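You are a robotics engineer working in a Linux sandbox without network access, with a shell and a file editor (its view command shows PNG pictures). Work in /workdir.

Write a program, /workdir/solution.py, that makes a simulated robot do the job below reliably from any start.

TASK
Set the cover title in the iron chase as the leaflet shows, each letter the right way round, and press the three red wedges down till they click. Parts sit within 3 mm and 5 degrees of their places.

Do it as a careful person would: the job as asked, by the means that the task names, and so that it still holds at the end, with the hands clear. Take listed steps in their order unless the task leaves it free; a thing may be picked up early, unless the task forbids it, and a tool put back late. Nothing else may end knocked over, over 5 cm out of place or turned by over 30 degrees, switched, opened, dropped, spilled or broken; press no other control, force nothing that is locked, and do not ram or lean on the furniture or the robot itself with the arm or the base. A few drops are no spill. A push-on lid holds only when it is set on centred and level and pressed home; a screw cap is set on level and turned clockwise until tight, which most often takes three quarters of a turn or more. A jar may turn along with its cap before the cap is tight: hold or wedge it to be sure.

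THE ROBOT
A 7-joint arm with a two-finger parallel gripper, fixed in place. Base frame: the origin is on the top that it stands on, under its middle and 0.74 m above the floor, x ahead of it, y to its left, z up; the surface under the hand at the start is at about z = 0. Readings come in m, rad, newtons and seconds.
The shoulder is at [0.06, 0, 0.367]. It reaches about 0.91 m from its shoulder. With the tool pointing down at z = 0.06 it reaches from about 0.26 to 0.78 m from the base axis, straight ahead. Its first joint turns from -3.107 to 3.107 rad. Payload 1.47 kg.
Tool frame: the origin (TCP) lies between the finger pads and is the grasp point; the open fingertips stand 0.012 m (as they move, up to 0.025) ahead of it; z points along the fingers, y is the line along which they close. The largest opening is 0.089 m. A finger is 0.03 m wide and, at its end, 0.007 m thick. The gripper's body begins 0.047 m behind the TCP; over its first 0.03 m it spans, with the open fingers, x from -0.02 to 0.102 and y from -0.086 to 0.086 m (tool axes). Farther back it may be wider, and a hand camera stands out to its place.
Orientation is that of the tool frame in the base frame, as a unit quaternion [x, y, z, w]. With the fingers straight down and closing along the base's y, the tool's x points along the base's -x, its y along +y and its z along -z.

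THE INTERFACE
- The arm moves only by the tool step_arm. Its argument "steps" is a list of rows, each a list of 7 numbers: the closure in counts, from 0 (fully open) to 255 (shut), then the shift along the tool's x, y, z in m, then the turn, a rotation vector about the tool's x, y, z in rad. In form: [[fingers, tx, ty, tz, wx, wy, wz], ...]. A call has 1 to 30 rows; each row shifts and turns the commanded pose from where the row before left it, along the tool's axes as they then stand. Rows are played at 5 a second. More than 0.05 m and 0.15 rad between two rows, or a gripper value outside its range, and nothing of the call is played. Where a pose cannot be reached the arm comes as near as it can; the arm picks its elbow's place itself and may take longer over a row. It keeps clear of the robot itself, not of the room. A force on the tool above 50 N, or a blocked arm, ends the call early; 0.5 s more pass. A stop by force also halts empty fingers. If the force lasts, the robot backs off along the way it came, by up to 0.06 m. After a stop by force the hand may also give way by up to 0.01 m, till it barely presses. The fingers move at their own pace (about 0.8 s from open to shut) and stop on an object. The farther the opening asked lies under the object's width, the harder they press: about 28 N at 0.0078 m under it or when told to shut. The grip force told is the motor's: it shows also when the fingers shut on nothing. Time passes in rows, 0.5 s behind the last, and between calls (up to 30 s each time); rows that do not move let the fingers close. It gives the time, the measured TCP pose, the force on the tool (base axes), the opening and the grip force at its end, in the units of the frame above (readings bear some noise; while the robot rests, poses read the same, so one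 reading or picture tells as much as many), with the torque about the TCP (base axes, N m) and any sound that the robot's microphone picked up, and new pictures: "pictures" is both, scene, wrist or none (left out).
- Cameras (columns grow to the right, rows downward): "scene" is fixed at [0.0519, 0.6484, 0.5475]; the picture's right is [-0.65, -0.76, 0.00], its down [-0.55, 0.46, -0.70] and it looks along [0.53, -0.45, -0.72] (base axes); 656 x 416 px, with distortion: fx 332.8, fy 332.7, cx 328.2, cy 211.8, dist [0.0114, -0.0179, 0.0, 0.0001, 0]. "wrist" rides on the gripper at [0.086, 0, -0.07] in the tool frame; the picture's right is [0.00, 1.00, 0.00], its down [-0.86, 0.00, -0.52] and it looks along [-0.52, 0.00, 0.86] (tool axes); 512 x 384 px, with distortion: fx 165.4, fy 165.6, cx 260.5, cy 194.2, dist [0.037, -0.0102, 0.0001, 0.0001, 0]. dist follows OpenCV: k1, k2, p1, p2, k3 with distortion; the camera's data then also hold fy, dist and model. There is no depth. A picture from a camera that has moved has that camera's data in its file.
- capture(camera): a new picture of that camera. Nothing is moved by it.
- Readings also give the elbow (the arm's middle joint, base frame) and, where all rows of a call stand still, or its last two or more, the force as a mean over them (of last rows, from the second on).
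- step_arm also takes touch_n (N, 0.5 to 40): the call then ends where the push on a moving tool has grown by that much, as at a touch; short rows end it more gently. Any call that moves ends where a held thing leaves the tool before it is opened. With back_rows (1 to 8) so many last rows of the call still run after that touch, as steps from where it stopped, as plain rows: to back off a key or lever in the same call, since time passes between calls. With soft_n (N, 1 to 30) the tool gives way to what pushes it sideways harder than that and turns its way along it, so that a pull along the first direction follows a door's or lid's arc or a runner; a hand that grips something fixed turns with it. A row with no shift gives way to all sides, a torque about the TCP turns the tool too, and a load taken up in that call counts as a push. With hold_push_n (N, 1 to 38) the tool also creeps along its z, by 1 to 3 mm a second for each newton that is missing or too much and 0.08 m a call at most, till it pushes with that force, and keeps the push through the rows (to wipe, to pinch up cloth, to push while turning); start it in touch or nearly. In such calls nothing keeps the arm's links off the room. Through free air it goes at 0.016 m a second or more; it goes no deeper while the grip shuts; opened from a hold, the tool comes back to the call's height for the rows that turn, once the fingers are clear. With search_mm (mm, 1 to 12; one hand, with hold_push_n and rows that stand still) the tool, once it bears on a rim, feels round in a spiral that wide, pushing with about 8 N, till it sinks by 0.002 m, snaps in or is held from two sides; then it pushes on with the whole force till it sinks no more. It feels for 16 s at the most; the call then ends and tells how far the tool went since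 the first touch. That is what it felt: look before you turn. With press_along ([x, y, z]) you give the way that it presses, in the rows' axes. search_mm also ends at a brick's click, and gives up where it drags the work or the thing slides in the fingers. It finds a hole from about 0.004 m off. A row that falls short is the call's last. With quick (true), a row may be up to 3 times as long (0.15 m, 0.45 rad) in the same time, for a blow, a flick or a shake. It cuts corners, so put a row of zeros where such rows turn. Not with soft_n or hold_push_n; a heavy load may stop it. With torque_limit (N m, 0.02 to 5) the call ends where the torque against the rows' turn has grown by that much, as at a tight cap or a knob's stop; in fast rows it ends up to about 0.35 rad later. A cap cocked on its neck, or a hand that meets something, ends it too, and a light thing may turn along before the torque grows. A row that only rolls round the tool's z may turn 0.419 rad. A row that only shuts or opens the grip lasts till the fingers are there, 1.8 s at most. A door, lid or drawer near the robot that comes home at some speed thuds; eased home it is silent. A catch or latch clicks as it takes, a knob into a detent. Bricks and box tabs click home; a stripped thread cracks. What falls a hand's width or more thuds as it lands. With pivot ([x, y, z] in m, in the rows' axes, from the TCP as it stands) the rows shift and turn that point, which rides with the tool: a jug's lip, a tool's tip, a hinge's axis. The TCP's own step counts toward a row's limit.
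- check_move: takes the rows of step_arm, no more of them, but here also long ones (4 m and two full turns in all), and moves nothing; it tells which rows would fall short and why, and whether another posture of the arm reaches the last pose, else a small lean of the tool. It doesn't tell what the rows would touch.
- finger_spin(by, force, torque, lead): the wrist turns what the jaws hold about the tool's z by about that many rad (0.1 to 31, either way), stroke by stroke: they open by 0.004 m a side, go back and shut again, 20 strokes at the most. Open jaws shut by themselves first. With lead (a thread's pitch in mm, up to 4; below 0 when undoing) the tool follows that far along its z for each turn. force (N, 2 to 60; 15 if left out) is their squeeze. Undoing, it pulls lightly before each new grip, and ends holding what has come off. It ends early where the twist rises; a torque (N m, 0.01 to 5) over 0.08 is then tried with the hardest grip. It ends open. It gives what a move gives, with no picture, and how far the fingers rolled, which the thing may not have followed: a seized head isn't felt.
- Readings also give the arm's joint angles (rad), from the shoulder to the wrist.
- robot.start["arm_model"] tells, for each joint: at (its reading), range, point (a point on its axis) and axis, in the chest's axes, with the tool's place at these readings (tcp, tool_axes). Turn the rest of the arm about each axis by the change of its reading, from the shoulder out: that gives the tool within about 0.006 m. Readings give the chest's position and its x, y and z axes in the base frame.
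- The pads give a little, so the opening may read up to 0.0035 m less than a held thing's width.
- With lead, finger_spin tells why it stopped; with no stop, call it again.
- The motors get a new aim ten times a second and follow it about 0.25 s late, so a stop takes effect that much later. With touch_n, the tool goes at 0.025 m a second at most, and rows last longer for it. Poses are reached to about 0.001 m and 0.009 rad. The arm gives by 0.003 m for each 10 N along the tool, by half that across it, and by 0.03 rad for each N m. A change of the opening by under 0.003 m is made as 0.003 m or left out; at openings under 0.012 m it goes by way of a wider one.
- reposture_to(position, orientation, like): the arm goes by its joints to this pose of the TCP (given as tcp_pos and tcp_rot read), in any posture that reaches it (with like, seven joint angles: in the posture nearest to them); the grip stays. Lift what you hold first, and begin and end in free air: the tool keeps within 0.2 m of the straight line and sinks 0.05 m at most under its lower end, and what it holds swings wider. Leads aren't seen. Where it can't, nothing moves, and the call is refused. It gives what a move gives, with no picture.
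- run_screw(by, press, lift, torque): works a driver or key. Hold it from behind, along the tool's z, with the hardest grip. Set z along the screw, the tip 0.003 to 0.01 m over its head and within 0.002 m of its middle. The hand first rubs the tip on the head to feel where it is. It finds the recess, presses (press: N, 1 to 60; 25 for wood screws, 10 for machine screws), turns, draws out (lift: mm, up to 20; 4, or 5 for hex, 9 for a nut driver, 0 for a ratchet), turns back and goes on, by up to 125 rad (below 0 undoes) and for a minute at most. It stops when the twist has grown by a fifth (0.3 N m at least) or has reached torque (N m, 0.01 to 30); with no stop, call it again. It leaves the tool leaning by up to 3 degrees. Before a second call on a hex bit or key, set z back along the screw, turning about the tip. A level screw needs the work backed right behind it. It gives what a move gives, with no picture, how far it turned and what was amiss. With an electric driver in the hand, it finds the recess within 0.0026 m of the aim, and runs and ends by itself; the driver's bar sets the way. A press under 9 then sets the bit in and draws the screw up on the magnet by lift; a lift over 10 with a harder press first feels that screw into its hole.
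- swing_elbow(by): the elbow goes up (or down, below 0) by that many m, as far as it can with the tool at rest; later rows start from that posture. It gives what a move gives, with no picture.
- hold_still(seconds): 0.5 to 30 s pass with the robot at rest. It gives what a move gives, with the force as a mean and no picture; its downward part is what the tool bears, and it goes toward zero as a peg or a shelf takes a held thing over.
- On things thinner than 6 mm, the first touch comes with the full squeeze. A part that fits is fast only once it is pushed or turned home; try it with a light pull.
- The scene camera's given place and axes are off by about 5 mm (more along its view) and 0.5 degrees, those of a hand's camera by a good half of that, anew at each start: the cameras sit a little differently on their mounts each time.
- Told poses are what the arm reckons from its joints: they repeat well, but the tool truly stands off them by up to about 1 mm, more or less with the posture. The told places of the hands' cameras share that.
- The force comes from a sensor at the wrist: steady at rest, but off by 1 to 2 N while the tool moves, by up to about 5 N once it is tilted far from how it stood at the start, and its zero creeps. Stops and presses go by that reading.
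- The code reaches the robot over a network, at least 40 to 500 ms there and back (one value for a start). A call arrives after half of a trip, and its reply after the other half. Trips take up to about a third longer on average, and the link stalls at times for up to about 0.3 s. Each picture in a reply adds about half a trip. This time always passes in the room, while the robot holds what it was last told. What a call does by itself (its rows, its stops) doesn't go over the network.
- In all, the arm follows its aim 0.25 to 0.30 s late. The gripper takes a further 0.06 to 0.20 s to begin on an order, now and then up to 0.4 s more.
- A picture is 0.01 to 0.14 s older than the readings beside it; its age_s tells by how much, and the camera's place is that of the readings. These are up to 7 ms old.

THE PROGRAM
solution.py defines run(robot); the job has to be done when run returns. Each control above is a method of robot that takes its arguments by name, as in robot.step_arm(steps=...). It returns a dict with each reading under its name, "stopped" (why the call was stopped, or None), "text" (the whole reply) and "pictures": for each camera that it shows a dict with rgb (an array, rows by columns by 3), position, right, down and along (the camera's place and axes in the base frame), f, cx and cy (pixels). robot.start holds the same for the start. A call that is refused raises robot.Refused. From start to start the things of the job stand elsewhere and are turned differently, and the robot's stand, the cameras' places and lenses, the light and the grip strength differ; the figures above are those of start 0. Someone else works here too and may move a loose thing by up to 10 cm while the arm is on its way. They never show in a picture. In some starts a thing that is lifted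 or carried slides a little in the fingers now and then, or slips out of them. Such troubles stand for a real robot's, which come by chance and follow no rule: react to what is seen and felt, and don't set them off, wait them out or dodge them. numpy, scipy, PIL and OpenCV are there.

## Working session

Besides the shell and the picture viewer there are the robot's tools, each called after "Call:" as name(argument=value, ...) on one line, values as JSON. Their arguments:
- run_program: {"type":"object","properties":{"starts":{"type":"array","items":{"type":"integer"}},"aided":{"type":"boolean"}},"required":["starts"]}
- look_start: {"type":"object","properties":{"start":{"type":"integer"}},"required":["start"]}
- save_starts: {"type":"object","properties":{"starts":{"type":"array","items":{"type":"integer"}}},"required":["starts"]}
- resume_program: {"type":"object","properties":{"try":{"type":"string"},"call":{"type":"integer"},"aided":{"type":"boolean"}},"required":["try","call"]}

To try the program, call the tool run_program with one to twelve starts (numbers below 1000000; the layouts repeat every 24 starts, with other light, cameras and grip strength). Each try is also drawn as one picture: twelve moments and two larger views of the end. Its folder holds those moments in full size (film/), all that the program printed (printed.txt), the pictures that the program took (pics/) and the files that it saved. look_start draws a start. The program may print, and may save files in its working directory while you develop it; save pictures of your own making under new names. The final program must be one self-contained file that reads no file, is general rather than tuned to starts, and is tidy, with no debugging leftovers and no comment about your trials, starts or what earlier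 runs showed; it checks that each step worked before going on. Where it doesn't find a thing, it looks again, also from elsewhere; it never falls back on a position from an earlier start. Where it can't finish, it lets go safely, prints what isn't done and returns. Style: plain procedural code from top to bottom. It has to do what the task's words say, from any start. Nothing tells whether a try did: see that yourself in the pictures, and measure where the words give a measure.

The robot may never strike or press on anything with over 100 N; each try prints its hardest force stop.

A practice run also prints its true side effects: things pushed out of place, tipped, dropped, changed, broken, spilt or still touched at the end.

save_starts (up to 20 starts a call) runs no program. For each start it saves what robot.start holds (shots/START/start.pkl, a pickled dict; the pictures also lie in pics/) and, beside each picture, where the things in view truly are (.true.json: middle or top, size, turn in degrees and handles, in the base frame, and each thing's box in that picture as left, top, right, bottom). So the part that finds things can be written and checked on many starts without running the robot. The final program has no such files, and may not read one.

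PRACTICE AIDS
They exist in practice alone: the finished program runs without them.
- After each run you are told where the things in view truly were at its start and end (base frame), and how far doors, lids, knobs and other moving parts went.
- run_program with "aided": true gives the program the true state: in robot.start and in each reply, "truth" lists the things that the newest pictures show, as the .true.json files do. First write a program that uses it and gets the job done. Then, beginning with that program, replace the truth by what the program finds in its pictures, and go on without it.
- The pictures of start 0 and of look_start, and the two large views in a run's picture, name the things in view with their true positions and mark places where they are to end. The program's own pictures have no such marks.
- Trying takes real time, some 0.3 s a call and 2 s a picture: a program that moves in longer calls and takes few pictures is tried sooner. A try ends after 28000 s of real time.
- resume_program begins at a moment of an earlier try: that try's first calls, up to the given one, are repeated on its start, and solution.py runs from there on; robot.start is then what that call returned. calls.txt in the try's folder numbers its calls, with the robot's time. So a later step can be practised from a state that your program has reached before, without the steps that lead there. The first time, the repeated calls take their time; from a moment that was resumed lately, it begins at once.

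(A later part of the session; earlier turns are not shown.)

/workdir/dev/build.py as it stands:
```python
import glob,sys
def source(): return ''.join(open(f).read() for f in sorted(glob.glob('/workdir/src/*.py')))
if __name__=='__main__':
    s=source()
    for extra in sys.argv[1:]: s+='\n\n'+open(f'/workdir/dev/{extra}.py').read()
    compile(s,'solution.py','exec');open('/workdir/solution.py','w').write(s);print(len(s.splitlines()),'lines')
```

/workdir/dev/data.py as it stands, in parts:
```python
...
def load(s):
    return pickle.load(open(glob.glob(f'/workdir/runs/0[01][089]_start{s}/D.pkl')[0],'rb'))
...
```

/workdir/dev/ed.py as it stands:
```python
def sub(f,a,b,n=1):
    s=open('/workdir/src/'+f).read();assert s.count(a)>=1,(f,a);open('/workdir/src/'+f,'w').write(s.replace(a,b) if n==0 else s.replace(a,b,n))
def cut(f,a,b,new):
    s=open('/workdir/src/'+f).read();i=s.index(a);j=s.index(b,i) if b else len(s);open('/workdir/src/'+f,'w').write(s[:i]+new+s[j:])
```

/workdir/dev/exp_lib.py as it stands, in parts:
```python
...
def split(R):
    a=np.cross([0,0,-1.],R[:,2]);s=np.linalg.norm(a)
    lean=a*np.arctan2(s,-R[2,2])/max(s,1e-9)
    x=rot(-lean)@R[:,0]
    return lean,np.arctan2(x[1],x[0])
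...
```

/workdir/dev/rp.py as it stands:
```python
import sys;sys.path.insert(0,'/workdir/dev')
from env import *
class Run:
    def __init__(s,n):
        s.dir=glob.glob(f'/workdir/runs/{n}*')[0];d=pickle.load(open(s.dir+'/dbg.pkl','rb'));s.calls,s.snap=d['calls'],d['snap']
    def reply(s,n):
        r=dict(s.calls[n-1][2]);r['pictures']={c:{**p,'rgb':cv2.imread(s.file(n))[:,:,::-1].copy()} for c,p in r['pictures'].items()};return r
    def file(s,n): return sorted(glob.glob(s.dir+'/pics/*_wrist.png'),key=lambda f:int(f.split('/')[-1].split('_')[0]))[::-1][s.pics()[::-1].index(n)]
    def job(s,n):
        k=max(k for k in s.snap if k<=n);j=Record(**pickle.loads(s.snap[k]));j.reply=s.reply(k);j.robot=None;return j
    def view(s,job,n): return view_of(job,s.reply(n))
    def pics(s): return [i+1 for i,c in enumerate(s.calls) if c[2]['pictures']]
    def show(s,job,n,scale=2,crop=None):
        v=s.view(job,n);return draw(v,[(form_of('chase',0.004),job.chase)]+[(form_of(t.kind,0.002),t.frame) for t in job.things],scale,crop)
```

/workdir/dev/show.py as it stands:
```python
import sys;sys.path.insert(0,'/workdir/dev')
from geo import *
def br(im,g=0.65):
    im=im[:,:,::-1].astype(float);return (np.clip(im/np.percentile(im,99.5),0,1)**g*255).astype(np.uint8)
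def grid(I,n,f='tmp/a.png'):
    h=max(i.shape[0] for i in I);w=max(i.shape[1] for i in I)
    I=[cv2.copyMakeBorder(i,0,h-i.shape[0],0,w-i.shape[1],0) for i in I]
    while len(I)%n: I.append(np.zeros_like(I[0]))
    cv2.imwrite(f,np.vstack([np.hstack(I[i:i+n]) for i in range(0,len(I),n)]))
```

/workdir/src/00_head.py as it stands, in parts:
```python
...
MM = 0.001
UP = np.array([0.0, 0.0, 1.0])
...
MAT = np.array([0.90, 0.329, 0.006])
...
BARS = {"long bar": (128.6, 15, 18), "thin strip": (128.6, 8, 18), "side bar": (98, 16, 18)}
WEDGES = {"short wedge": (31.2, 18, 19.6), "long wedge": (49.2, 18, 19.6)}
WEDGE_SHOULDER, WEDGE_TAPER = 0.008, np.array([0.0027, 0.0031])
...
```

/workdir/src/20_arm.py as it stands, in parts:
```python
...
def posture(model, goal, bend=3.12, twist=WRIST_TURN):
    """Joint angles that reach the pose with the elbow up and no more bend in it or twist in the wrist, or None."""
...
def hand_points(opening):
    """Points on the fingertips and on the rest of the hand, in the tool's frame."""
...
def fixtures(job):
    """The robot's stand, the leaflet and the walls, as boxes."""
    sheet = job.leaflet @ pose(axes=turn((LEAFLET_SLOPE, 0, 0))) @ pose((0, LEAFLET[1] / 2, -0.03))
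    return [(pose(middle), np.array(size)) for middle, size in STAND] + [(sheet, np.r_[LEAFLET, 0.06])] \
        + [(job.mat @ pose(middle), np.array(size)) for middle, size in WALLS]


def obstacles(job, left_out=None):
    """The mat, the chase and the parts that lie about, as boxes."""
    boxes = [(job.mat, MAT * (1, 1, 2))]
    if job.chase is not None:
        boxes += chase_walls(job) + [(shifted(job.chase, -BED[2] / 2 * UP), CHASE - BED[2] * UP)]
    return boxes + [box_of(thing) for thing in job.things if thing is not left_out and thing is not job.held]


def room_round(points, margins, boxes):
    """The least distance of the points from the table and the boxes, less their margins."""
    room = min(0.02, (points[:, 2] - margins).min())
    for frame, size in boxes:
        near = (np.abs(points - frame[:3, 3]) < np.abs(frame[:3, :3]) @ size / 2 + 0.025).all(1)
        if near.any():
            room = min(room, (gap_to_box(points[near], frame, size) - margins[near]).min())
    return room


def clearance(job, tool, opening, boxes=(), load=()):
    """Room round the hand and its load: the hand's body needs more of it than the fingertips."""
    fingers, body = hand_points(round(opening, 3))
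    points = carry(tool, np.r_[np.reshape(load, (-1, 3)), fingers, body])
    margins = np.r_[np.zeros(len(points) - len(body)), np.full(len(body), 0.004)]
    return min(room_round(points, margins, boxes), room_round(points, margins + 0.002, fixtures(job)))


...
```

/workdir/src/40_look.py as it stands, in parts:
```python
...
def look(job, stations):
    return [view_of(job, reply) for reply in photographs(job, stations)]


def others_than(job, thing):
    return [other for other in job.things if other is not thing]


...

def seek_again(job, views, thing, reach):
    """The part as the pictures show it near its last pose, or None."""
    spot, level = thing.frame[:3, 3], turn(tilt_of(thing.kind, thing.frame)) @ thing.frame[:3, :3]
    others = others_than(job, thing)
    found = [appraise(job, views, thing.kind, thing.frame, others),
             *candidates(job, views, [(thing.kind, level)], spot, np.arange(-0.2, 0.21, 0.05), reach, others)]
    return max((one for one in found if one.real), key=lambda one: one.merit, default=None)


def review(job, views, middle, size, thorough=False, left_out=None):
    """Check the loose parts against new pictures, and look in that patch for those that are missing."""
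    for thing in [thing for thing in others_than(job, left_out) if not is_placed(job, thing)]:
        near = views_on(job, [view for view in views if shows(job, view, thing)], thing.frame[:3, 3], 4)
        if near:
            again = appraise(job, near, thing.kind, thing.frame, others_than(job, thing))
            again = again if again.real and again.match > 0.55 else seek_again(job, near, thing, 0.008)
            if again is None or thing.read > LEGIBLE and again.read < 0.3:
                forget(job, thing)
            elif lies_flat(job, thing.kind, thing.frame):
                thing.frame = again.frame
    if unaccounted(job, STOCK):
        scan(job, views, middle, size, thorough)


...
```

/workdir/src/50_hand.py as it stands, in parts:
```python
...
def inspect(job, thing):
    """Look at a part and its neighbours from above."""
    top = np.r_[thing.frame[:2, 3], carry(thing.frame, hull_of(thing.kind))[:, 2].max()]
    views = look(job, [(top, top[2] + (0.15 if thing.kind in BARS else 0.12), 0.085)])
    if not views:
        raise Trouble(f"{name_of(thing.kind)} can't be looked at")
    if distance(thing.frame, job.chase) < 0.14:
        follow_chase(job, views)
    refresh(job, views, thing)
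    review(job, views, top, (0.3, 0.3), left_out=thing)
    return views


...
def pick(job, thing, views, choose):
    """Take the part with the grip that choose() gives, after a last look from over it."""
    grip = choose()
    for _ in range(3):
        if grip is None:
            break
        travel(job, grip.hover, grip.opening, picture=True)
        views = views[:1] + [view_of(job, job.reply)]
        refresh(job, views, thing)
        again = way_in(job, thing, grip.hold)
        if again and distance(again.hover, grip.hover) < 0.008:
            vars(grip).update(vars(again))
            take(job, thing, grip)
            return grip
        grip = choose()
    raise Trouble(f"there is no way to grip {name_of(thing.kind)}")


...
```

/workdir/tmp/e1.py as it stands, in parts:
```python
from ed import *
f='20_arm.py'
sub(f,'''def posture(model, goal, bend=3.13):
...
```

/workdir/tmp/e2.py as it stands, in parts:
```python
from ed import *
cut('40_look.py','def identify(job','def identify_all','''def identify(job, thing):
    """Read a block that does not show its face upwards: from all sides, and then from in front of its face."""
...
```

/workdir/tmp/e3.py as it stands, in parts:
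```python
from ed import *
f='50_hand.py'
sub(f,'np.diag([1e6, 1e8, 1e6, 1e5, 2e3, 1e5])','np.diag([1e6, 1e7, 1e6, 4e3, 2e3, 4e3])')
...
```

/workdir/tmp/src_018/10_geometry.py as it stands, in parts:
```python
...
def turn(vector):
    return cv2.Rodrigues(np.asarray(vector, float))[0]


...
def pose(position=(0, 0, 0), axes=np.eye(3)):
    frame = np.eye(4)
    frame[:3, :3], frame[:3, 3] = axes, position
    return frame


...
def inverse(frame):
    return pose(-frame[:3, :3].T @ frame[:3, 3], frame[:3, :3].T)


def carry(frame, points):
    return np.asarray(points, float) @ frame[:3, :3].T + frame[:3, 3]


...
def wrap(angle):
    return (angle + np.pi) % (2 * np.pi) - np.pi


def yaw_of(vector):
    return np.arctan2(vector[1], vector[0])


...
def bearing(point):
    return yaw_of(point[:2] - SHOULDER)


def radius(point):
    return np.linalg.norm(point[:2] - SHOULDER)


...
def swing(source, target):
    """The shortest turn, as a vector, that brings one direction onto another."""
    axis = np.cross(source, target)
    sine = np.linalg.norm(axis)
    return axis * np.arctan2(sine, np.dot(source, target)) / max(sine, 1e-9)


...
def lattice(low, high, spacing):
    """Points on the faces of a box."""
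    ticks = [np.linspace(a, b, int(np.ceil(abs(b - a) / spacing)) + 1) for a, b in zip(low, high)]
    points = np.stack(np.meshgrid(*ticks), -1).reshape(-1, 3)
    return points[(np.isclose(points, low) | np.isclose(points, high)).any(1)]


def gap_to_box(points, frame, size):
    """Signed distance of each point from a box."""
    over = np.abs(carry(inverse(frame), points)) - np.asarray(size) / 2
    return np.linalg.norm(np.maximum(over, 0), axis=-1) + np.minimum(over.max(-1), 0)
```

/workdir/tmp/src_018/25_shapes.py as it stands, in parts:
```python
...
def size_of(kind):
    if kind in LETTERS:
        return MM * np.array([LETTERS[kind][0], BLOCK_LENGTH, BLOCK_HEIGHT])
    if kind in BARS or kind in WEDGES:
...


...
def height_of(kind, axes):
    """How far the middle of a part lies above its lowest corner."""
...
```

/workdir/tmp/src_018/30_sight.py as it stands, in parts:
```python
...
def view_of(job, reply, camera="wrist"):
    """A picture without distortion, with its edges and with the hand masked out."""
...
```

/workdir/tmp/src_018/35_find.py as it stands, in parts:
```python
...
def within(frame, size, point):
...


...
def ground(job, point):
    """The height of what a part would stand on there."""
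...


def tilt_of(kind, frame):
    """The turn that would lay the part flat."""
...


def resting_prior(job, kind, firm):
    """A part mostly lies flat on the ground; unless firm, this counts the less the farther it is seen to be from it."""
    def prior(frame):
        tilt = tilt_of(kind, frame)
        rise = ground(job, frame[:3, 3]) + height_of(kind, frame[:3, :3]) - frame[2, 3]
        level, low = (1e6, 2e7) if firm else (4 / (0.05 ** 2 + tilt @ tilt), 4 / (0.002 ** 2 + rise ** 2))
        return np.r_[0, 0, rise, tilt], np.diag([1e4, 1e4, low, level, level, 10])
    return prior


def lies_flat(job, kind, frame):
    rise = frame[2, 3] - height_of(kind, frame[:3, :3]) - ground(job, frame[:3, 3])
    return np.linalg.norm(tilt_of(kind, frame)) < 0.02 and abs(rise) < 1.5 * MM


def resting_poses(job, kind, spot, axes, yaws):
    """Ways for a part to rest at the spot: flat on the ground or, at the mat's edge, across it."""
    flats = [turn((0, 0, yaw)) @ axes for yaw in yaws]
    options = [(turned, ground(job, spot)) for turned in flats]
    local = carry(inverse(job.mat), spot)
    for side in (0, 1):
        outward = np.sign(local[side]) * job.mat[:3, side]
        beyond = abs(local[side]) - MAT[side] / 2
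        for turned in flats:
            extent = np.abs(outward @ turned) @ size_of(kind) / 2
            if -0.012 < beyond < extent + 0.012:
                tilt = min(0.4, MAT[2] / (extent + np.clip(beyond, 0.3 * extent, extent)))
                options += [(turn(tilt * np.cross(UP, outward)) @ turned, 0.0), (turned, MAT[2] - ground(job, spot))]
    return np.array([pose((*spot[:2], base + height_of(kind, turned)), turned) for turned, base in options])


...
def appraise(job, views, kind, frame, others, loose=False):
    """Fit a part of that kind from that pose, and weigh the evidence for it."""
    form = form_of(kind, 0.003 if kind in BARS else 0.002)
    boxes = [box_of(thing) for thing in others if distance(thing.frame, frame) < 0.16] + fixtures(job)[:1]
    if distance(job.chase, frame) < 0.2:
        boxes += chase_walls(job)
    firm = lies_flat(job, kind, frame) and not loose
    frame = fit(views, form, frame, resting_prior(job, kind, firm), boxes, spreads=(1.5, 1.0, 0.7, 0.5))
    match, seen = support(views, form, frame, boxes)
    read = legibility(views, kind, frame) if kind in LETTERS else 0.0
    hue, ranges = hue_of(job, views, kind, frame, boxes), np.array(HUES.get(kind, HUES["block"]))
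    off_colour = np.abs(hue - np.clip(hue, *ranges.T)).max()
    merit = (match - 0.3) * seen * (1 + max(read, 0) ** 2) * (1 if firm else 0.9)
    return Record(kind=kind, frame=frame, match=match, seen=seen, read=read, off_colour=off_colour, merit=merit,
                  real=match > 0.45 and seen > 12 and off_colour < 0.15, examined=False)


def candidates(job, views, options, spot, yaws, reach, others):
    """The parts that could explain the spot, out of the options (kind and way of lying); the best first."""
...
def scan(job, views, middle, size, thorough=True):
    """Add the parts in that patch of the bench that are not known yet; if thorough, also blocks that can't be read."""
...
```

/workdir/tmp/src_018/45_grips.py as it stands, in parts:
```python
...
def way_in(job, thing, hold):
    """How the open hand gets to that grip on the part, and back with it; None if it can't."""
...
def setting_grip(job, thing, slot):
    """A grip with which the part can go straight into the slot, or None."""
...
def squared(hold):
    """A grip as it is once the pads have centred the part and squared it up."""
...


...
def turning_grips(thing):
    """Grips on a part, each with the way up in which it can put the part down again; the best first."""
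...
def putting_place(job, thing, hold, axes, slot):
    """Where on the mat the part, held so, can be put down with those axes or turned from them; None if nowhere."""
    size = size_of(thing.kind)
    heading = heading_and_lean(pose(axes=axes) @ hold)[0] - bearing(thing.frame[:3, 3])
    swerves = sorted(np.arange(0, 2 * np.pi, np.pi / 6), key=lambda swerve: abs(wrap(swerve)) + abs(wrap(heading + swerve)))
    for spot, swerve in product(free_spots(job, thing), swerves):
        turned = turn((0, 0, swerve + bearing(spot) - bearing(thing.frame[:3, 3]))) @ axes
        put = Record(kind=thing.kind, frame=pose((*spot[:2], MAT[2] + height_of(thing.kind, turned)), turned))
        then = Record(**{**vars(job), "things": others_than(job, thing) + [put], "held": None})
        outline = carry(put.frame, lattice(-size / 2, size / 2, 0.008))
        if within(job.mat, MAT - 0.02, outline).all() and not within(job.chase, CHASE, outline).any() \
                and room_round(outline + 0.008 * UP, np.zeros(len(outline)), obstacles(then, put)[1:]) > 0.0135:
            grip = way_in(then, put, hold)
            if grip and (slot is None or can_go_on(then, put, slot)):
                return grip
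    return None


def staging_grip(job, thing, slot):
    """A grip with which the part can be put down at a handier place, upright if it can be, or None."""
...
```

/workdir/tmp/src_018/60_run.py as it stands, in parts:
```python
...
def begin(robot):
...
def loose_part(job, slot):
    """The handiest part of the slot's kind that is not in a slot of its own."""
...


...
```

```bash
cd /workdir && export OMP_NUM_THREADS=1 OPENBLAS_NUM_THREADS=1 && cat tmp/p1.py; cat tmp/t5.py; cat dev/data.py; cat > tmp/i4.py <<'E'
import sys;sys.path.insert(0,'/workdir/dev')
from rp import *
R=Run('018_start54');job=R.job(326)
ims=[R.show(job,n,2) for n in (327,328)]
grid(ims,1)
E
python tmp/i4.py
```

```text
import sys;sys.path.insert(0,'dev')
from env import *
from multiprocessing import Pool
S=pickle.load(open('tmp/scan.pkl','rb'))
def one(s):
    D=load(s);job=begin(Record(start=D['start']));job.mat,job.leaflet,job.tint,job.chase,job.things=S[s]
    out=[];t0=time.time()
    for i,slot in enumerate(job.slots):
        thing=loose_part(job,slot);msg=''
        for k in range(5):
            g=setting_grip(job,thing,slot)
            if g: break
            t=time.time();g=staging_grip(job,thing,slot)
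            if not g: msg+=' NOSTAGE r%.2f'%radius(thing.frame[:3,3]);break
            sl=lambda T:np.degrees(np.arccos(-T[2,2]))
            msg+=' stage(r%.2f up%s lean %.0f/%.0f%s %.1fs)'%(radius(thing.frame[:3,3]),np.round(thing.frame[2,:3],1),sl(g.tool),sl(g.put.tool),' ROLL'*int(np.abs(g.hold[:3,1]).max()<.99),time.time()-t)
            thing.frame=g.put.tool@inverse(g.put.hold)
        thing.frame=job.chase@slot.entry
        if g and hasattr(g,'same'):
            goal=thing.frame@pose(axes=g.same).T@g.hold;job.aim=goal
            c=clearance(job,goal,g.width+0.003,obstacles(job,thing))
            if c<0.001 and s==24: msg+=' placeclear %.1f'%(c*1e3)
        if slot.snug: thing.frame=shifted(thing.frame,job.chase[:3,:3]@LEFTWARDS*0.002)
        for way in slot.pushes:
            if -miss_of(job,thing,slot)[0]@way<0.0016: continue
            try:
                o,a,b=push_poses(job,thing,slot,way)
                if s==24: msg+=' push(o%.2f h%.1f side %.0f)'%(o,(a[2,3]-tip_length(o)-0.009)*1e3,np.cross(job.chase[:3,:3]@way,a[:3,3]-thing.frame[:3,3])[2]*1e3)
            except Trouble as e: msg+=' NOPUSH'
            m=miss_of(job,thing,slot)[0];thing.frame=shifted(thing.frame,job.chase[:3,:3]@way*(-m@way))
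            for other in job.slots[:i]:
                p=part_in(job,other)
                if way[1] or slot.kind=='side bar':
                    m=miss_of(job,p,other)[0];p.frame=shifted(p.frame,job.chase[:3,:3]@way*(-m@way))
        if msg: out.append(f'   {slot.kind}:{msg}')
    return f'layout {s-24} {time.time()-t0:.0f}s\n'+'\n'.join(out)
if __name__=='__main__':
    with Pool(2) as p:
        for m in p.imap(one,[int(a) for a in sys.argv[1:]] or range(24,48)): print(m,flush=True)
import sys;sys.path.insert(0,'dev')
from env import *
from collections import Counter
from multiprocessing import Pool
WANT=Counter(list('NEDRAG*YRAID*BCP')+['long bar']*2+['thin strip','side bar','short wedge','short wedge','long wedge'])
def nm(t):
    n=t['name'];return '*' if n.startswith('flower') else n[7].upper() if n.startswith('letter') else n
def one(s):
    cv2.setNumThreads(1)
    D,job,scene,sv=setup(s);t=time.time()
    refit_mat(job,sv);find_leaflet(job,sv);job.tint=tint_of(job,sv)
    job.chase=find_chase(job,sv);c=tframe(D['start']['truth'][0]);t1=time.time()
    scan(job,sv,job.mat[:3,3],MAT[:2]+0.24);T=job.things
    got=Counter(t.kind for t in T);msg=f"{s} chase {distance(c,job.chase)*1e3:.1f} {np.degrees(wrap(yaw_of(c[:3,0])-yaw_of(job.chase[:3,0]))):.1f} t {t1-t:.1f} {time.time()-t1:.1f} missing {dict(WANT-got)} extra {dict(got-WANT)}"
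    for tr in D['survey'][-1]['truth'][1:]:
        b=min(T,key=lambda t:np.linalg.norm(t.frame[:3,3]-tr['centre']));e=np.linalg.norm(b.frame[:3,3]-tr['centre'])*1e3
        tilt=np.degrees(np.arccos(abs(b.frame[2,2]) if b.kind in BARS else b.frame[2,2]));dy=np.degrees(wrap((yaw_of(b.frame[:3,0])-np.radians(tr['yaw']))*len(likenesses(b.kind)[:2])))/len(likenesses(b.kind)[:2])
        if b.kind!=nm(tr) or e>2.5 or abs(tilt-tr['tilt'])>4 or (tr['tilt']<5 and abs(dy)>3): msg+=f"\n    {nm(tr)} tilt {tr['tilt']}: {b.kind} e {e:.1f} tilt {tilt:.0f} dy {dy:.0f} match {b.match:.2f} read {b.read:.2f}"
    return msg,(job.mat,job.leaflet,job.tint,job.chase,T)
if __name__=='__main__':
    S=[int(a) for a in sys.argv[1:]] or range(24,48);out={}
    with Pool(2) as p:
        for s,(m,o) in zip(S,p.imap(one,S)): print(m,flush=True);out[s]=o
    if len(out)==24: pickle.dump(out,open('tmp/scan.pkl','wb'))
import sys;sys.path.insert(0,'/workdir/dev')
import glob,pickle,re
from show import *
def load(s):
    return pickle.load(open(glob.glob(f'/workdir/runs/0[01][089]_start{s}/D.pkl')[0],'rb'))
def truths(D):
    T=[]
    for r in [D['start']]+D['survey']+D['chase']+D['close']:
        for t in r.get('truth',[]):
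            if not any(u['name']==t['name'] and np.linalg.norm(np.subtract(u['centre'],t['centre']))<0.008 for u in T): T.append(t)
    return T
```

View /workdir/tmp/a.png

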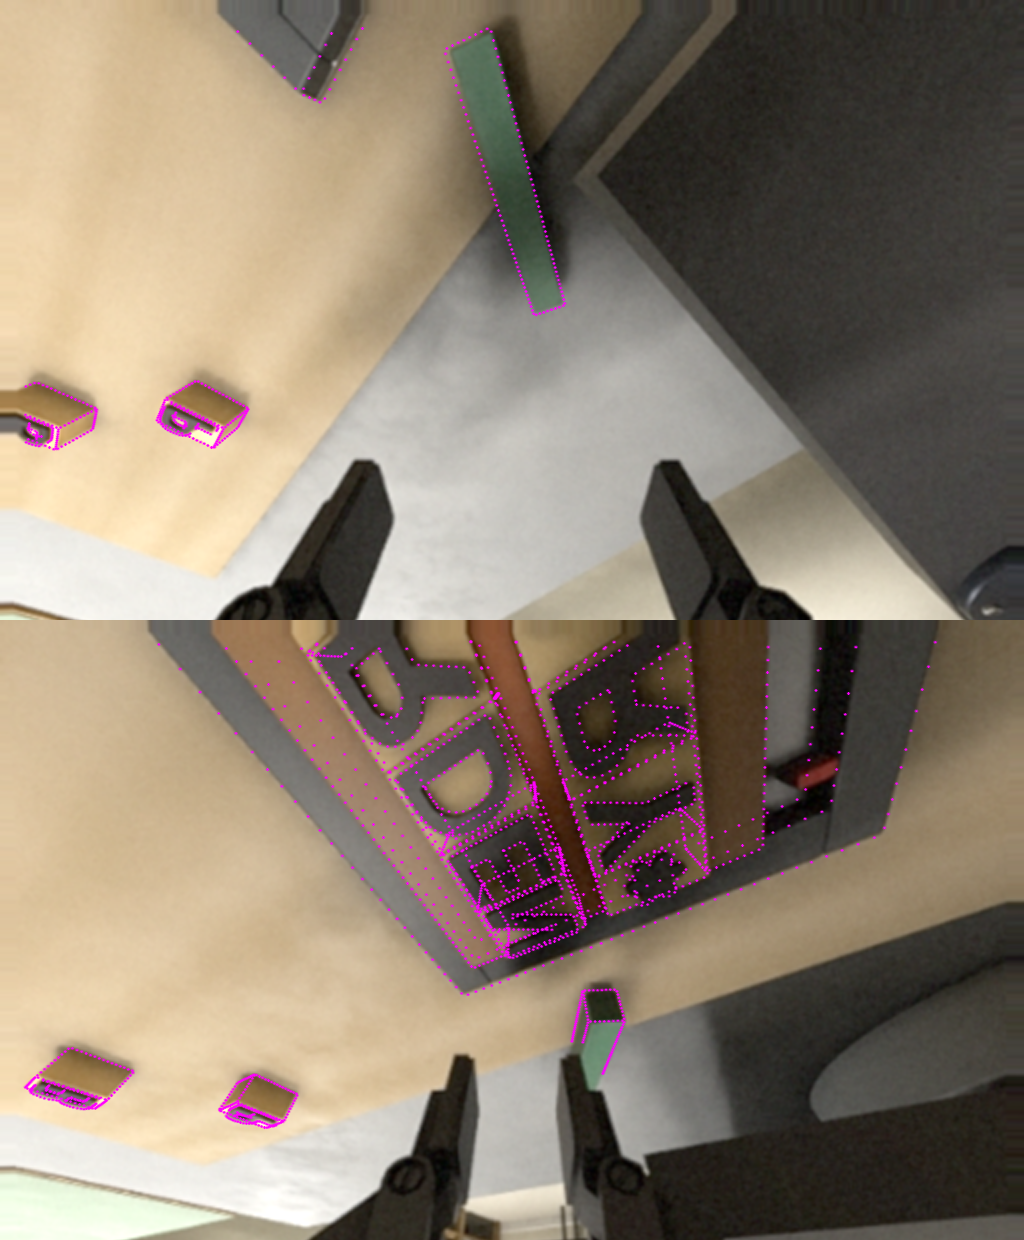

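```bash
cd /workdir && export OMP_NUM_THREADS=1 OPENBLAS_NUM_THREADS=1 && cat > tmp/e4.py <<'E'
from ed import *
f='35_find.py'
sub(f,'''def resting_poses(''','''def is_sunk(job, kind, frame):
    """Whether a part in that pose would reach into the mat."""
    core = size_of(kind) / 2 - (WEDGE_TAPER.max() if kind in WEDGES else MM)
    points = carry(frame, lattice(-core, core, 0.005))
    return (within(job.mat, MAT - 0.005, points) & (points[:, 2] < MAT[2] - 0.003)).any()


def resting_poses(''')
sub(f,'real=match > 0.45 and seen > 12 and off_colour < 0.15, examined=False)','real=match > 0.45 and seen > 12 and off_colour < 0.15 and not is_sunk(job, kind, frame), examined=False)')
f='40_look.py'
cut(f,'def seek_again','def review','''def seek_again(job, views, thing, reach):
    """The part as the pictures show it near its last pose, or None."""
    spot, level = thing.frame[:3, 3], turn(tilt_of(thing.kind, thing.frame)) @ thing.frame[:3, :3]
    others = others_than(job, thing)
    found = [appraise(job, views, thing.kind, thing.frame, others)]
    if not (found[0].real and found[0].read > 0.75 and found[0].match > 0.55):
        found[0].merit *= 1.15
        found += candidates(job, views, [(thing.kind, level)], spot, np.arange(-0.2, 0.21, 0.05), reach, others)
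    return max((one for one in found if one.real), key=lambda one: one.merit, default=None)


''')
f='50_hand.py'
sub(f,'''    """Look at a part and its neighbours from above."""''','''    """Look at a part and its neighbours from above; at a tilted one also from the side."""''')
sub(f,'''    views = look(job, [(top, top[2] + (0.15 if thing.kind in BARS else 0.12), 0.085)])
''','''    height = top[2] + (0.15 if thing.kind in BARS else 0.12)
    aslant = [] if lies_flat(job, thing.kind, thing.frame) else [(top, height, -0.01)]
    views = look(job, aslant + [(top, height, 0.085)])
''')
sub(f,'views = views[:1] + [view_of(job, job.reply)]','views = views[:2] + [view_of(job, job.reply)]')
E
PYTHONPATH=dev python tmp/e4.py; cat > tmp/i5.py <<'E'
import sys;sys.path.insert(0,'/workdir/dev')
from rp import *
from collections import Counter
R=Run('018_start54');job=R.job(326)
th=[t for t in job.things if t.kind=='side bar'][0];slot=job.slots[16]
print(th.frame)
for ns in ((327,),(327,328)):
    f=seek_again(job,[R.view(job,n) for n in ns],th,0.03);print(f.frame[:3,3]*1e3,f.frame[2,:3],f.match)
th.frame=f.frame
print(staging_grip(job,th,slot) is not None)
C=Counter()
for o in turning_grips(th):
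    tool=th.frame@o.hold;w=np.abs(o.hold[:3,1])@size_of(th.kind)
    c=clearance(job,tool,w,obstacles(job,th));c2=clearance(job,tool,w)
    r='fixture' if c2<0.0015 else 'thing' if c<0.0015 else 'posture' if posture(job.model,tool) is None else 'way' if way_in(job,th,o.hold) is None else 'ok'
    C[r,o.left]+=1
    if r in('ok','way') and C[r,o.left]<6: print(r,np.round(o.family,2),o.hold[:3,3]*1e3,c,c2)
print(C)
E
python tmp/i5.py
```

```text
[[ 0.87  0.48 -0.1   0.15]
 [-0.48  0.88  0.04  0.23]
 [ 0.11  0.02  0.99  0.01]
 [ 0.    0.    0.    1.  ]]Traceback (most recent call last):
  File "/workdir/tmp/i5.py", line 8, in <module>
    f=seek_again(job,[R.view(job,n) for n in ns],th,0.03);print(f.frame[:3,3]*1e3,f.frame[2,:3],f.match)
                                                                ^^^^^^^
AttributeError: 'NoneType' object has no attribute 'frame'
```

```bash
cd /workdir && export OMP_NUM_THREADS=1 OPENBLAS_NUM_THREADS=1 && cat > tmp/e5.py <<'E'
from ed import *
f='35_find.py'
cut(f,'def resting_prior','def lies_flat','''def resting_prior(job, kind, guess, firm):
    """If firm, the part lies flat on the ground. Else it has the guess's tilt and height, unless seen far from them."""
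    def prior(frame):
        if firm:
            rise = ground(job, frame[:3, 3]) + height_of(kind, frame[:3, :3]) - frame[2, 3]
            return np.r_[0, 0, rise, tilt_of(kind, frame)], np.diag([1e4, 1e4, 2e7, 1e6, 1e6, 10])
        tilt, rise = swing(frame[:3, :3] @ guess[2, :3], UP), guess[2, 3] - frame[2, 3]
        level, low = 4 / (0.05 ** 2 + tilt @ tilt), 4 / (0.002 ** 2 + rise ** 2)
        return np.r_[0, 0, rise, tilt], np.diag([1e4, 1e4, low, level, level, 10])
    return prior


''')
sub(f,'resting_prior(job, kind, firm), boxes','resting_prior(job, kind, frame, firm), boxes')
E
PYTHONPATH=dev python tmp/e5.py; python tmp/i5.py; cp tmp/scan.pkl tmp/scan_old.pkl; time python tmp/t5.py 2>&1 | cut -c1-150
```

```text
[[ 0.87  0.48 -0.1   0.15]
 [-0.48  0.88  0.04  0.23]
 [ 0.11  0.02  0.99  0.01]
 [ 0.    0.    0.    1.  ]]
[145.74 230.75  12.54] [0.11 0.02 0.99] 0.79420847
[145.48 230.94  13.58] [0.13 0.03 0.99] 0.7759736
True
way [ 1.    1.    0.26 -0.33  0.    0.    1.  ] [38.44  9.03 21.56] 0.0018653517800520363 0.005865351780052036
way [ 1.   -1.   -0.26 -0.33  0.    0.    1.  ] [38.44  9.03 21.56] 0.0018653517800520363 0.005865351780052036
way [ 1.    1.    0.52 -0.33  0.    0.    1.  ] [30.21  9.4  23.73] 0.001851443203752556 0.005851443203752556
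way [ 1.    1.    0.52 -0.33  0.    0.    1.  ] [37.36  9.4  22.79] 0.001851443203752556 0.005851443203752556
way [ 1.    1.    0.26 -0.33  0.    0.    1.  ] [45.6   9.03 20.62] 0.0018653517800520363 0.005865351780052036
ok [ 1.   -1.    0.79 -0.33  0.    0.    1.  ] [-50.06   8.28  30.96] 0.003322590385874383 0.003322590385874383
ok [ 1.   -1.    0.79 -0.33  0.    0.    1.  ] [-50.06   8.28  30.96] 0.003322590385874383 0.003322590385874383
Counter({('fixture', 0): 1232, ('thing', 0): 17, ('posture', 0): 14, ('way', 0): 10, ('ok', 0): 2})
24 chase 1.3 -0.2 t 2.7 11.4 missing {} extra {}
25 chase 0.4 -0.1 t 2.7 13.4 missing {} extra {}
    long bar tilt 0: long bar e 0.7 tilt 7 dy -0 match 0.71 read 0.00
26 chase 1.3 0.4 t 2.7 11.6 missing {} extra {}
27 chase 1.0 0.1 t 2.3 11.0 missing {} extra {}
28 chase 0.8 0.0 t 3.0 12.9 missing {} extra {}
    * tilt 90: * e 3.8 tilt 90 dy -46 match 0.72 read 0.00
    A tilt 17: A e 0.6 tilt 13 dy 0 match 0.60 read 0.69
29 chase 0.5 0.2 t 2.5 12.5 missing {} extra {}
30 chase 0.4 0.1 t 2.7 9.6 missing {} extra {}
31 chase 0.4 0.2 t 2.5 9.7 missing {} extra {}
32 chase 0.9 0.1 t 2.5 11.4 missing {} extra {}
33 chase 1.1 -0.3 t 2.2 11.5 missing {} extra {}
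34 chase 0.1 -0.1 t 2.5 10.0 missing {} extra {}
35 chase 1.5 0.3 t 2.6 10.9 missing {} extra {}
36 chase 0.1 -0.4 t 2.4 10.5 missing {} extra {}
37 chase 0.5 -0.0 t 2.2 12.3 missing {} extra {}
    R tilt 90: R e 3.9 tilt 90 dy -158 match 0.55 read 0.27
38 chase 1.3 -0.4 t 2.5 11.5 missing {} extra {}
39 chase 0.8 0.2 t 2.5 12.7 missing {} extra {}
40 chase 1.0 0.2 t 2.5 12.8 missing {} extra {}
    * tilt 90: * e 3.4 tilt 90 dy 30 match 0.66 read 0.07
41 chase 1.1 0.2 t 2.4 10.5 missing {} extra {}
    I tilt 90: I e 2.8 tilt 90 dy -23 match 0.54 read 0.09
42 chase 0.4 -0.1 t 2.5 10.9 missing {} extra {}
    R tilt 90: R e 7.1 tilt 74 dy -174 match 0.63 read 0.07
    G tilt 13: G e 1.0 tilt 8 dy -2 match 0.71 read 0.86
43 chase 1.1 -0.0 t 2.3 10.3 missing {} extra {}
44 chase 0.7 0.2 t 2.5 11.4 missing {} extra {}
45 chase 1.1 -0.2 t 2.3 11.6 missing {} extra {}
46 chase 0.8 -0.4 t 2.4 12.5 missing {} extra {}
    Y tilt 20: Y e 1.6 tilt 15 dy 2 match 0.64 read 0.59
    I tilt 90: I e 3.5 tilt 90 dy -34 match 0.69 read 0.48
47 chase 1.0 0.0 t 2.2 10.6 missing {} extra {}
real	2m50.528s
user	5m27.749s
sys	0m8.394s
```

```bash
cd /workdir && export OMP_NUM_THREADS=1 OPENBLAS_NUM_THREADS=1 && cat > tmp/p3.py <<'E'
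import sys;sys.path.insert(0,'dev')
from env import *
from multiprocessing import Pool
S=pickle.load(open('tmp/scan.pkl','rb'))
def one(s):
    D=load(s);job=begin(Record(start=D['start']));job.mat,job.leaflet,job.tint,job.chase,job.things=S[s]
    out=[];t0=time.time();rng=np.random.default_rng(s)
    for i,slot in enumerate(job.slots):
        thing=loose_part(job,slot);f0=thing.frame;res='';tt=time.time()
        for k in range(6):
            thing.frame=pose(f0[:3,3]+rng.normal(0,1,3)*(.0012,.0012,0)*(k>0),turn(rng.normal(0,1,3)*(np.array([.015,.015,.02]) if not lies_flat(job,thing.kind,f0) else np.array([0,0,.02]))*(k>0))@f0[:3,:3])
            if setting_grip(job,thing,slot): res+='.'
            else: res+='s' if staging_grip(job,thing,slot) else 'X'
        if 'X' in res or time.time()-tt>15: out.append(f'   {slot.kind}: {res} at {np.round(f0[:3,3]*1e3)} up {np.round(f0[2,:3],2)} yaw {np.degrees(yaw_of(f0[:3,0])):.0f} {time.time()-tt:.0f}s')
        thing.frame=job.chase@slot.place
    return f'layout {s-24} {time.time()-t0:.0f}s '+'\n'.join(out)
if __name__=='__main__':
    with Pool(2) as p:
        for m in p.imap(one,[int(a) for a in sys.argv[1:]] or range(24,48)): print(m,flush=True)
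E
time python tmp/p3.py
```

```text
layout 0 7s 
layout 1 26s 
layout 2 5s 
layout 3 39s    short wedge: XXXXXX at [ 323. -170.    8.] up [-0.    0.97  0.26] yaw -13 15s
layout 4 25s 
layout 5 42s    short wedge: XXsXXX at [499. -90.   9.] up [-0.03  0.98  0.19] yaw 87 12s
layout 6 12s    side bar: sXXsXs at [147. 232.  14.] up [0.1  0.06 0.99] yaw -30 9s
layout 7 7s 
layout 8 6s 
layout 9 30s    Y: ssssss at [392. 710.  17.] up [0. 0. 1.] yaw 51 15s
layout 10 17s 
layout 11 6s 
layout 12 14s 
layout 13 23s 
layout 14 16s 
layout 15 13s 
layout 16 28s 
layout 17 36s 
layout 18 15s 
layout 19 21s 
layout 20 7s 
layout 21 5s 
layout 22 30s 
layout 23 54s    R: ssssss at [380. 763.  18.] up [ 0. -0.  1.] yaw 16 28s
real	4m18.516s
user	8m3.975s
sys	0m0.179s
```

```bash
cd /workdir && export OMP_NUM_THREADS=1 OPENBLAS_NUM_THREADS=1 && cat > tmp/p4.py <<'E'
import sys;sys.path.insert(0,'dev')
from env import *
from collections import Counter
S=pickle.load(open('tmp/scan.pkl','rb'))
for s in (27,29,37):
    D=load(s);job=begin(Record(start=D['start']));job.mat,job.leaflet,job.tint,job.chase,job.things=S[s]
    for slot in job.slots[:17]: loose_part(job,slot).frame=job.chase@slot.place
    th=[t for t in job.things if t.kind in WEDGES and t.frame[2,2]<0.7][0];slot=job.slots[17]
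    print(s,th.kind,th.frame[:3,3],'top dir vs bearing',np.degrees(wrap(yaw_of(th.frame[:3,2])-bearing(th.frame[:3,3]))),'r',radius(th.frame[:3,3]),'mat',carry(inverse(job.mat),th.frame[:3,3]))
    C=Counter();seen=set()
    for o in turning_grips(th):
        tool=th.frame@o.hold;w=np.abs(o.hold[:3,1])@size_of(th.kind)
        c=clearance(job,tool,w,obstacles(job,th));c2=clearance(job,tool,w)
        r='fixture' if c2<0.0015 else 'thing' if c<0.0015 else 'posture' if posture(job.model,tool) is None else 'way' if way_in(job,th,o.hold) is None else 'ok'
        if r=='ok' and o.family not in seen:
            seen.add(o.family);r='put' if putting_place(job,th,squared(o.hold),o.axes,None) is None else 'onward' if putting_place(job,th,squared(o.hold),o.axes,slot) is None else 'OK'
        if o.left==0: C[(o.family[0],o.family[1],round(np.degrees(o.family[2])),r)]+=1
        else: C['left',o.left,r]+=1
    print(sorted(C.items(),key=str))
E
python tmp/p4.py
```

```text
27 short wedge [ 0.32 -0.17  0.01] top dir vs bearing -70.47677899386662 r 0.3131114217798291 mat [0.47 0.01 0.01]
[(('left', 1, 'fixture'), 223), (('left', 1, 'ok'), 37), (('left', 1, 'posture'), 44), (('left', 1, 'put'), 6), (('left', 1, 'thing'), 165), (('left', 1, 'way'), 57), ((0, -1, -15, 'fixture'), 5), ((0, -1, -15, 'thing'), 8), ((0, -1, -30, 'fixture'), 6), ((0, -1, -45, 'fixture'), 7), ((0, -1, -60, 'fixture'), 13), ((0, 1, 45, 'fixture'), 7), ((0, 1, 60, 'fixture'), 12)]
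29 short wedge [ 0.5  -0.09  0.01] top dir vs bearing 8.554829054738732 r 0.44768612270897756 mat [0.39 0.19 0.01]
[(('left', 1, 'fixture'), 220), (('left', 1, 'ok'), 96), (('left', 1, 'posture'), 118), (('left', 1, 'put'), 10), (('left', 1, 'thing'), 25), (('left', 1, 'way'), 66), ((0, -1, -30, 'fixture'), 4), ((0, -1, -45, 'fixture'), 5), ((0, -1, -60, 'fixture'), 11), ((0, 1, 45, 'fixture'), 5), ((0, 1, 60, 'fixture'), 11)]
37 long wedge [ 0.27 -0.19  0.01] top dir vs bearing -44.28413362154677 r 0.28146981241331964 mat [ 0.48 -0.05  0.01]
[(('left', 1, 'fixture'), 207), (('left', 1, 'ok'), 84), (('left', 1, 'posture'), 133), (('left', 1, 'put'), 5), (('left', 1, 'thing'), 9), ((0, -1, -15, 'OK'), 1), ((0, -1, -15, 'fixture'), 5), ((0, -1, -15, 'ok'), 7), ((0, -1, -30, 'fixture'), 6), ((0, -1, -45, 'fixture'), 7), ((0, -1, -60, 'fixture'), 13), ((0, 1, 45, 'fixture'), 7), ((0, 1, 60, 'fixture'), 12)]
```

```bash
cd /workdir && export OMP_NUM_THREADS=1 OPENBLAS_NUM_THREADS=1 && cat > tmp/e6.py <<'E'
from ed import *
f='20_arm.py'
sub(f,'''    """The least distance of the points from the table and the boxes, less their margins."""
    room = min(0.02, (points[:, 2] - margins).min())
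''','''    """The least distance of the points from the boxes, less their margins."""
    room = 0.02
''')
sub(f,'return min(room_round(points, margins, boxes), room_round(points, margins + 0.002, fixtures(job)))',
'''return min((points[:, 2] - margins).min(), room_round(points, margins, boxes),
               room_round(points, margins + 0.002, fixtures(job)))''')
sub('45_grips.py','room_round(outline + 0.008 * UP, np.zeros(len(outline)), obstacles(then, put)[1:]) > 0.0135','room_round(outline, np.zeros(len(outline)), obstacles(then, put)[1:]) > 0.0135')
E
PYTHONPATH=dev python tmp/e6.py; python tmp/p3.py 27 29 30 37; python tmp/p1.py 27 29 30 37 | cut -c1-220
```

```text
layout 3 28s 
layout 5 29s 
layout 6 12s    side bar: sXXsXs at [147. 232.  14.] up [0.1  0.06 0.99] yaw -30 9s
layout 13 23s 
layout 3 9s
   E: stage(r0.70 up[-0.1 -0.2  1. ] lean 3/13 0.3s)
   Y: stage(r0.77 up[ 0. -0.  1.] lean 15/15 0.7s)
   A: stage(r0.76 up[-0.  0.  1.] lean 15/15 0.7s)
   I: stage(r0.78 up[-0.  0.  1.] lean 15/15 1.0s)
   side bar: stage(r0.16 up[-0.  0.  1.] lean 15/15 0.3s)
   short wedge: stage(r0.31 up[-0.   1.   0.3] lean 0/0 0.5s) stage(r0.37 up[-0.   1.   0.3] lean 15/60 0.3s)
   long wedge: stage(r0.27 up[-0.   1.   0.3] lean 15/60 0.2s)
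layout 5 10s
   E: stage(r0.79 up[0. 0. 1.] lean 30/30 2.0s)
   G: stage(r0.75 up[-0.  0.  1.] lean 15/15 0.7s)
   R: stage(r0.67 up[-0. -0.  1.] lean 0/0 0.2s)
   *: stage(r0.76 up[-1. -0.  0.] lean 30/30 1.2s) stage(r0.51 up[-1. -0.  0.] lean 60/30 0.3s)
   side bar: stage(r0.20 up[-0. -0.  1.] lean 0/0 0.2s)
   short wedge: stage(r0.45 up[-0.   1.   0.2] lean 2/4 0.3s) stage(r0.37 up[0.  1.  0.3] lean 15/60 0.3s)
layout 6 5s
   side bar: stage(r0.25 up[0.1 0.1 1. ] lean 22/21 ROLL 0.8s)
layout 13 7s
   R: stage(r0.65 up[-1.  0.  0.] lean 30/60 0.5s)
   Y: stage(r0.74 up[ 0. -0.  1.] lean 15/15 0.7s)
   R: stage(r0.81 up[ 0. -0.  1.] lean 30/30 2.0s)
   long wedge: stage(r0.28 up[-0.   1.   0.3] lean 15/60 0.2s)
```

```bash
cd /workdir && export OMP_NUM_THREADS=1 OPENBLAS_NUM_THREADS=1 && PYTHONPATH=dev python -c "
from ed import *
sub('20_arm.py','abs(angles[4]) < 1.9 and abs(angles[6]) < twist','max(abs(angles[4]), abs(angles[6])) < twist')
" && python tmp/i5.py | tail -14; cat > tmp/i6.py <<'E'
exec(open('tmp/i5.py').read().split('print(staging')[0])
for o in turning_grips(th):
    tool=th.frame@o.hold;w=np.abs(o.hold[:3,1])@size_of(th.kind)
    if clearance(job,tool,w,obstacles(job,th))>0.0015:
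        q=posture(job.model,tool,3.2,3.1)
        print(np.round(o.family[1:4],2),o.hold[:3,3]*1e3,'%.1f'%(1e3*clearance(job,tool,w+0.008,obstacles(job))),q, way_in(job,th,o.hold) is not None)
E
python tmp/i6.py | tail -28
```

```text
 [-0.48  0.88  0.04  0.23]
 [ 0.11  0.02  0.99  0.01]
 [ 0.    0.    0.    1.  ]]
[145.74 230.75  12.54] [0.11 0.02 0.99] 0.79420847
[145.48 230.94  13.58] [0.13 0.03 0.99] 0.7759736
True
way [ 1.    1.    0.26 -0.33  0.    0.    1.  ] [38.44  9.03 21.56] 0.0018653517800520363 0.007274027446623038
way [ 1.   -1.   -0.26 -0.33  0.    0.    1.  ] [38.44  9.03 21.56] 0.0018653517800520363 0.007274027446623038
way [ 1.    1.    0.52 -0.33  0.    0.    1.  ] [30.21  9.4  23.73] 0.001851443203752556 0.0059068735432953375
way [ 1.    1.    0.52 -0.33  0.    0.    1.  ] [37.36  9.4  22.79] 0.001851443203752556 0.007851443203752556
way [ 1.    1.    0.26 -0.33  0.    0.    1.  ] [45.6   9.03 20.62] 0.0018653517800520363 0.007865351780052036
ok [ 1.   -1.    0.79 -0.33  0.    0.    1.  ] [-50.06   8.28  30.96] 0.005322590385874383 0.005322590385874383
ok [ 1.   -1.    0.79 -0.33  0.    0.    1.  ] [-50.06   8.28  30.96] 0.005322590385874383 0.005322590385874383
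Counter({('fixture', 0): 1232, ('thing', 0): 17, ('posture', 0): 14, ('way', 0): 10, ('ok', 0): 2})
[145.74 230.75  12.54] [0.11 0.02 0.99] 0.79420847
[145.48 230.94  13.58] [0.13 0.03 0.99] 0.7759736
[ 1.    0.26 -0.33] [38.44  9.03 21.56] 0.9 [ 0.96  0.33  0.01  2.69  0.5   0.5  -2.1 ] False
[-1.   -0.26 -0.33] [38.44  9.03 21.56] 0.9 [0.96 0.33 0.01 2.69 0.5  0.5  1.04] False
[ 1.    0.52 -0.33] [30.21  9.4  23.73] 0.9 [ 0.83  0.4   0.01  2.61  0.74  0.69 -2.42] False
[ 1.    0.52 -0.33] [37.36  9.4  22.79] 0.9 [ 0.8   0.4   0.01  2.61  0.72  0.69 -2.42] False
[ 1.    0.26 -0.33] [45.6   9.03 20.62] 0.9 [ 0.94  0.33  0.01  2.68  0.48  0.51 -2.1 ] False
[-1.   -0.26 -0.33] [45.6   9.03 20.62] 0.9 [0.94 0.33 0.01 2.68 0.48 0.51 1.04] False
[ 1.    0.52 -0.33] [44.52  9.4  21.85] 0.9 [ 0.78  0.4   0.01  2.6   0.7   0.7  -2.42] False
[ 1.    0.79 -0.33] [35.21  9.13 22.27] 0.8 [ 0.64  0.52  0.01  2.51  0.8   0.9  -2.61] False
[ 1.    0.79 -0.33] [42.36  9.13 21.33] 0.8 [ 0.62  0.53  0.01  2.5   0.78  0.91 -2.61] False
[ 1.    0.79 -0.33] [28.05  9.13 23.21] 0.8 [ 0.67  0.52  0.01  2.52  0.83  0.9  -2.62] False
[ 1.    0.79 -0.33] [49.52  9.13 20.39] 0.8 [ 0.6   0.53  0.01  2.49  0.75  0.91 -2.61] False
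[1.   0.79 0.33] [49.65 -9.46 21.34] 0.6 None False
[ 1.    0.52 -0.33] [51.68  9.4  20.91] 0.9 [ 0.76  0.41  0.01  2.6   0.67  0.7  -2.42] False
[1.   0.79 0.33] [56.8  -9.46 20.4 ] 0.6 None False
[-1.    1.05 -0.33] [-40.     7.38  27.  ] -0.6 [ 1.83  0.76 -0.01  2.2  -0.58  1.22  2.68] False
[-1.    1.05 -0.33] [-40.     7.38  27.  ] -0.6 [ 1.83  0.76 -0.01  2.2  -0.58  1.22  2.68] False
[-1.    1.05 -0.33] [-47.16   7.38  27.94] 2.9 [ 1.85  0.77 -0.01  2.18 -0.56  1.23  2.67] False
[-1.    1.05 -0.33] [-47.16   7.38  27.94] 2.9 [ 1.85  0.77 -0.01  2.18 -0.56  1.23  2.67] False
[-1.    0.79 -0.33] [-42.9    8.28  30.02] -1.2 [ 1.72  0.59 -0.01  2.35 -0.53  1.    2.58] False
[-1.    0.79 -0.33] [-42.9    8.28  30.02] -1.2 [ 1.72  0.59 -0.01  2.35 -0.53  1.    2.58] False
[-1.    1.05 -0.33] [-54.32   7.38  28.88] 4.2 [ 1.86  0.78 -0.01  2.16 -0.55  1.24  2.67] False
[-1.    1.05 -0.33] [-54.32   7.38  28.88] 4.2 [ 1.86  0.78 -0.01  2.16 -0.55  1.24  2.67] False
[-1.    0.79 -0.33] [-50.06   8.28  30.96] 2.4 [ 1.74  0.6  -0.01  2.33 -0.51  1.01  2.58] True
[-1.    0.79 -0.33] [-50.06   8.28  30.96] 2.4 [ 1.74  0.6  -0.01  2.33 -0.51  1.01  2.58] True
[1.   0.79 0.33] [63.96 -9.46 19.46] 0.6 None False
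[-1.    1.05 -0.33] [-39.68   8.23  29.46] 0.0 [ 1.83  0.76 -0.01  2.2  -0.58  1.22  2.67] False
```

```bash
cd /workdir && export OMP_NUM_THREADS=1 OPENBLAS_NUM_THREADS=1 && cat > tmp/i6.py <<'E'
exec(open('tmp/i5.py').read().split('print(staging')[0])
print(job.chase[:3,3],yaw_of(job.chase[:3,0]))
for o in turning_grips(th):
    if o.family[3]==0 and o.hold[0,3]>0.043:
        tool=th.frame@o.hold;w=np.abs(o.hold[:3,1])@size_of(th.kind)
        f,b=hand_points(round(w,3));P=carry(tool,np.r_[f,b])
        g=[gap_to_box(P,*x) for x in fixtures(job)];i=int(np.argmin([x.min() for x in g]))
        print(np.round(o.family[1:4],2),o.hold[:3,3]*1e3,tool[:3,3]*1e3,i,'%.1f'%(1e3*g[i].min()),np.r_[f,b][g[i].argmin()]*1e3,'%.1f'%(1e3*clearance(job,tool,w,obstacles(job,th))))
E
python tmp/i6.py | tail -n +7 | head -24
```

```text
[0.32 0.18 0.01] -0.05177494256654467
```

```bash
cd /workdir && export OMP_NUM_THREADS=1 OPENBLAS_NUM_THREADS=1 && PYTHONPATH=dev python -c "
from ed import *
sub('45_grips.py','''        tip = slide * along + lift / rising[2] * rising
        low = spare + tip @ laid[2]
''','''        tip = slide * along + lift / rising[2] * rising
        if rising @ laid[2] > 0.7:
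            tip += max(0, gap - spare - tip @ laid[2]) / (rising @ laid[2]) * rising
        low = spare + tip @ laid[2]
''')
" && python tmp/i5.py | tail -1;  python tmp/p3.py 30 34 39 46; python dev/build.py dbg
```

```text
Counter({('fixture', 0): 1627, ('ok', 0): 51, ('posture', 0): 43, ('thing', 0): 35, ('way', 0): 19})
layout 6 10s 
layout 10 20s 
layout 15 15s 
layout 22 34s 
2014 lines
```

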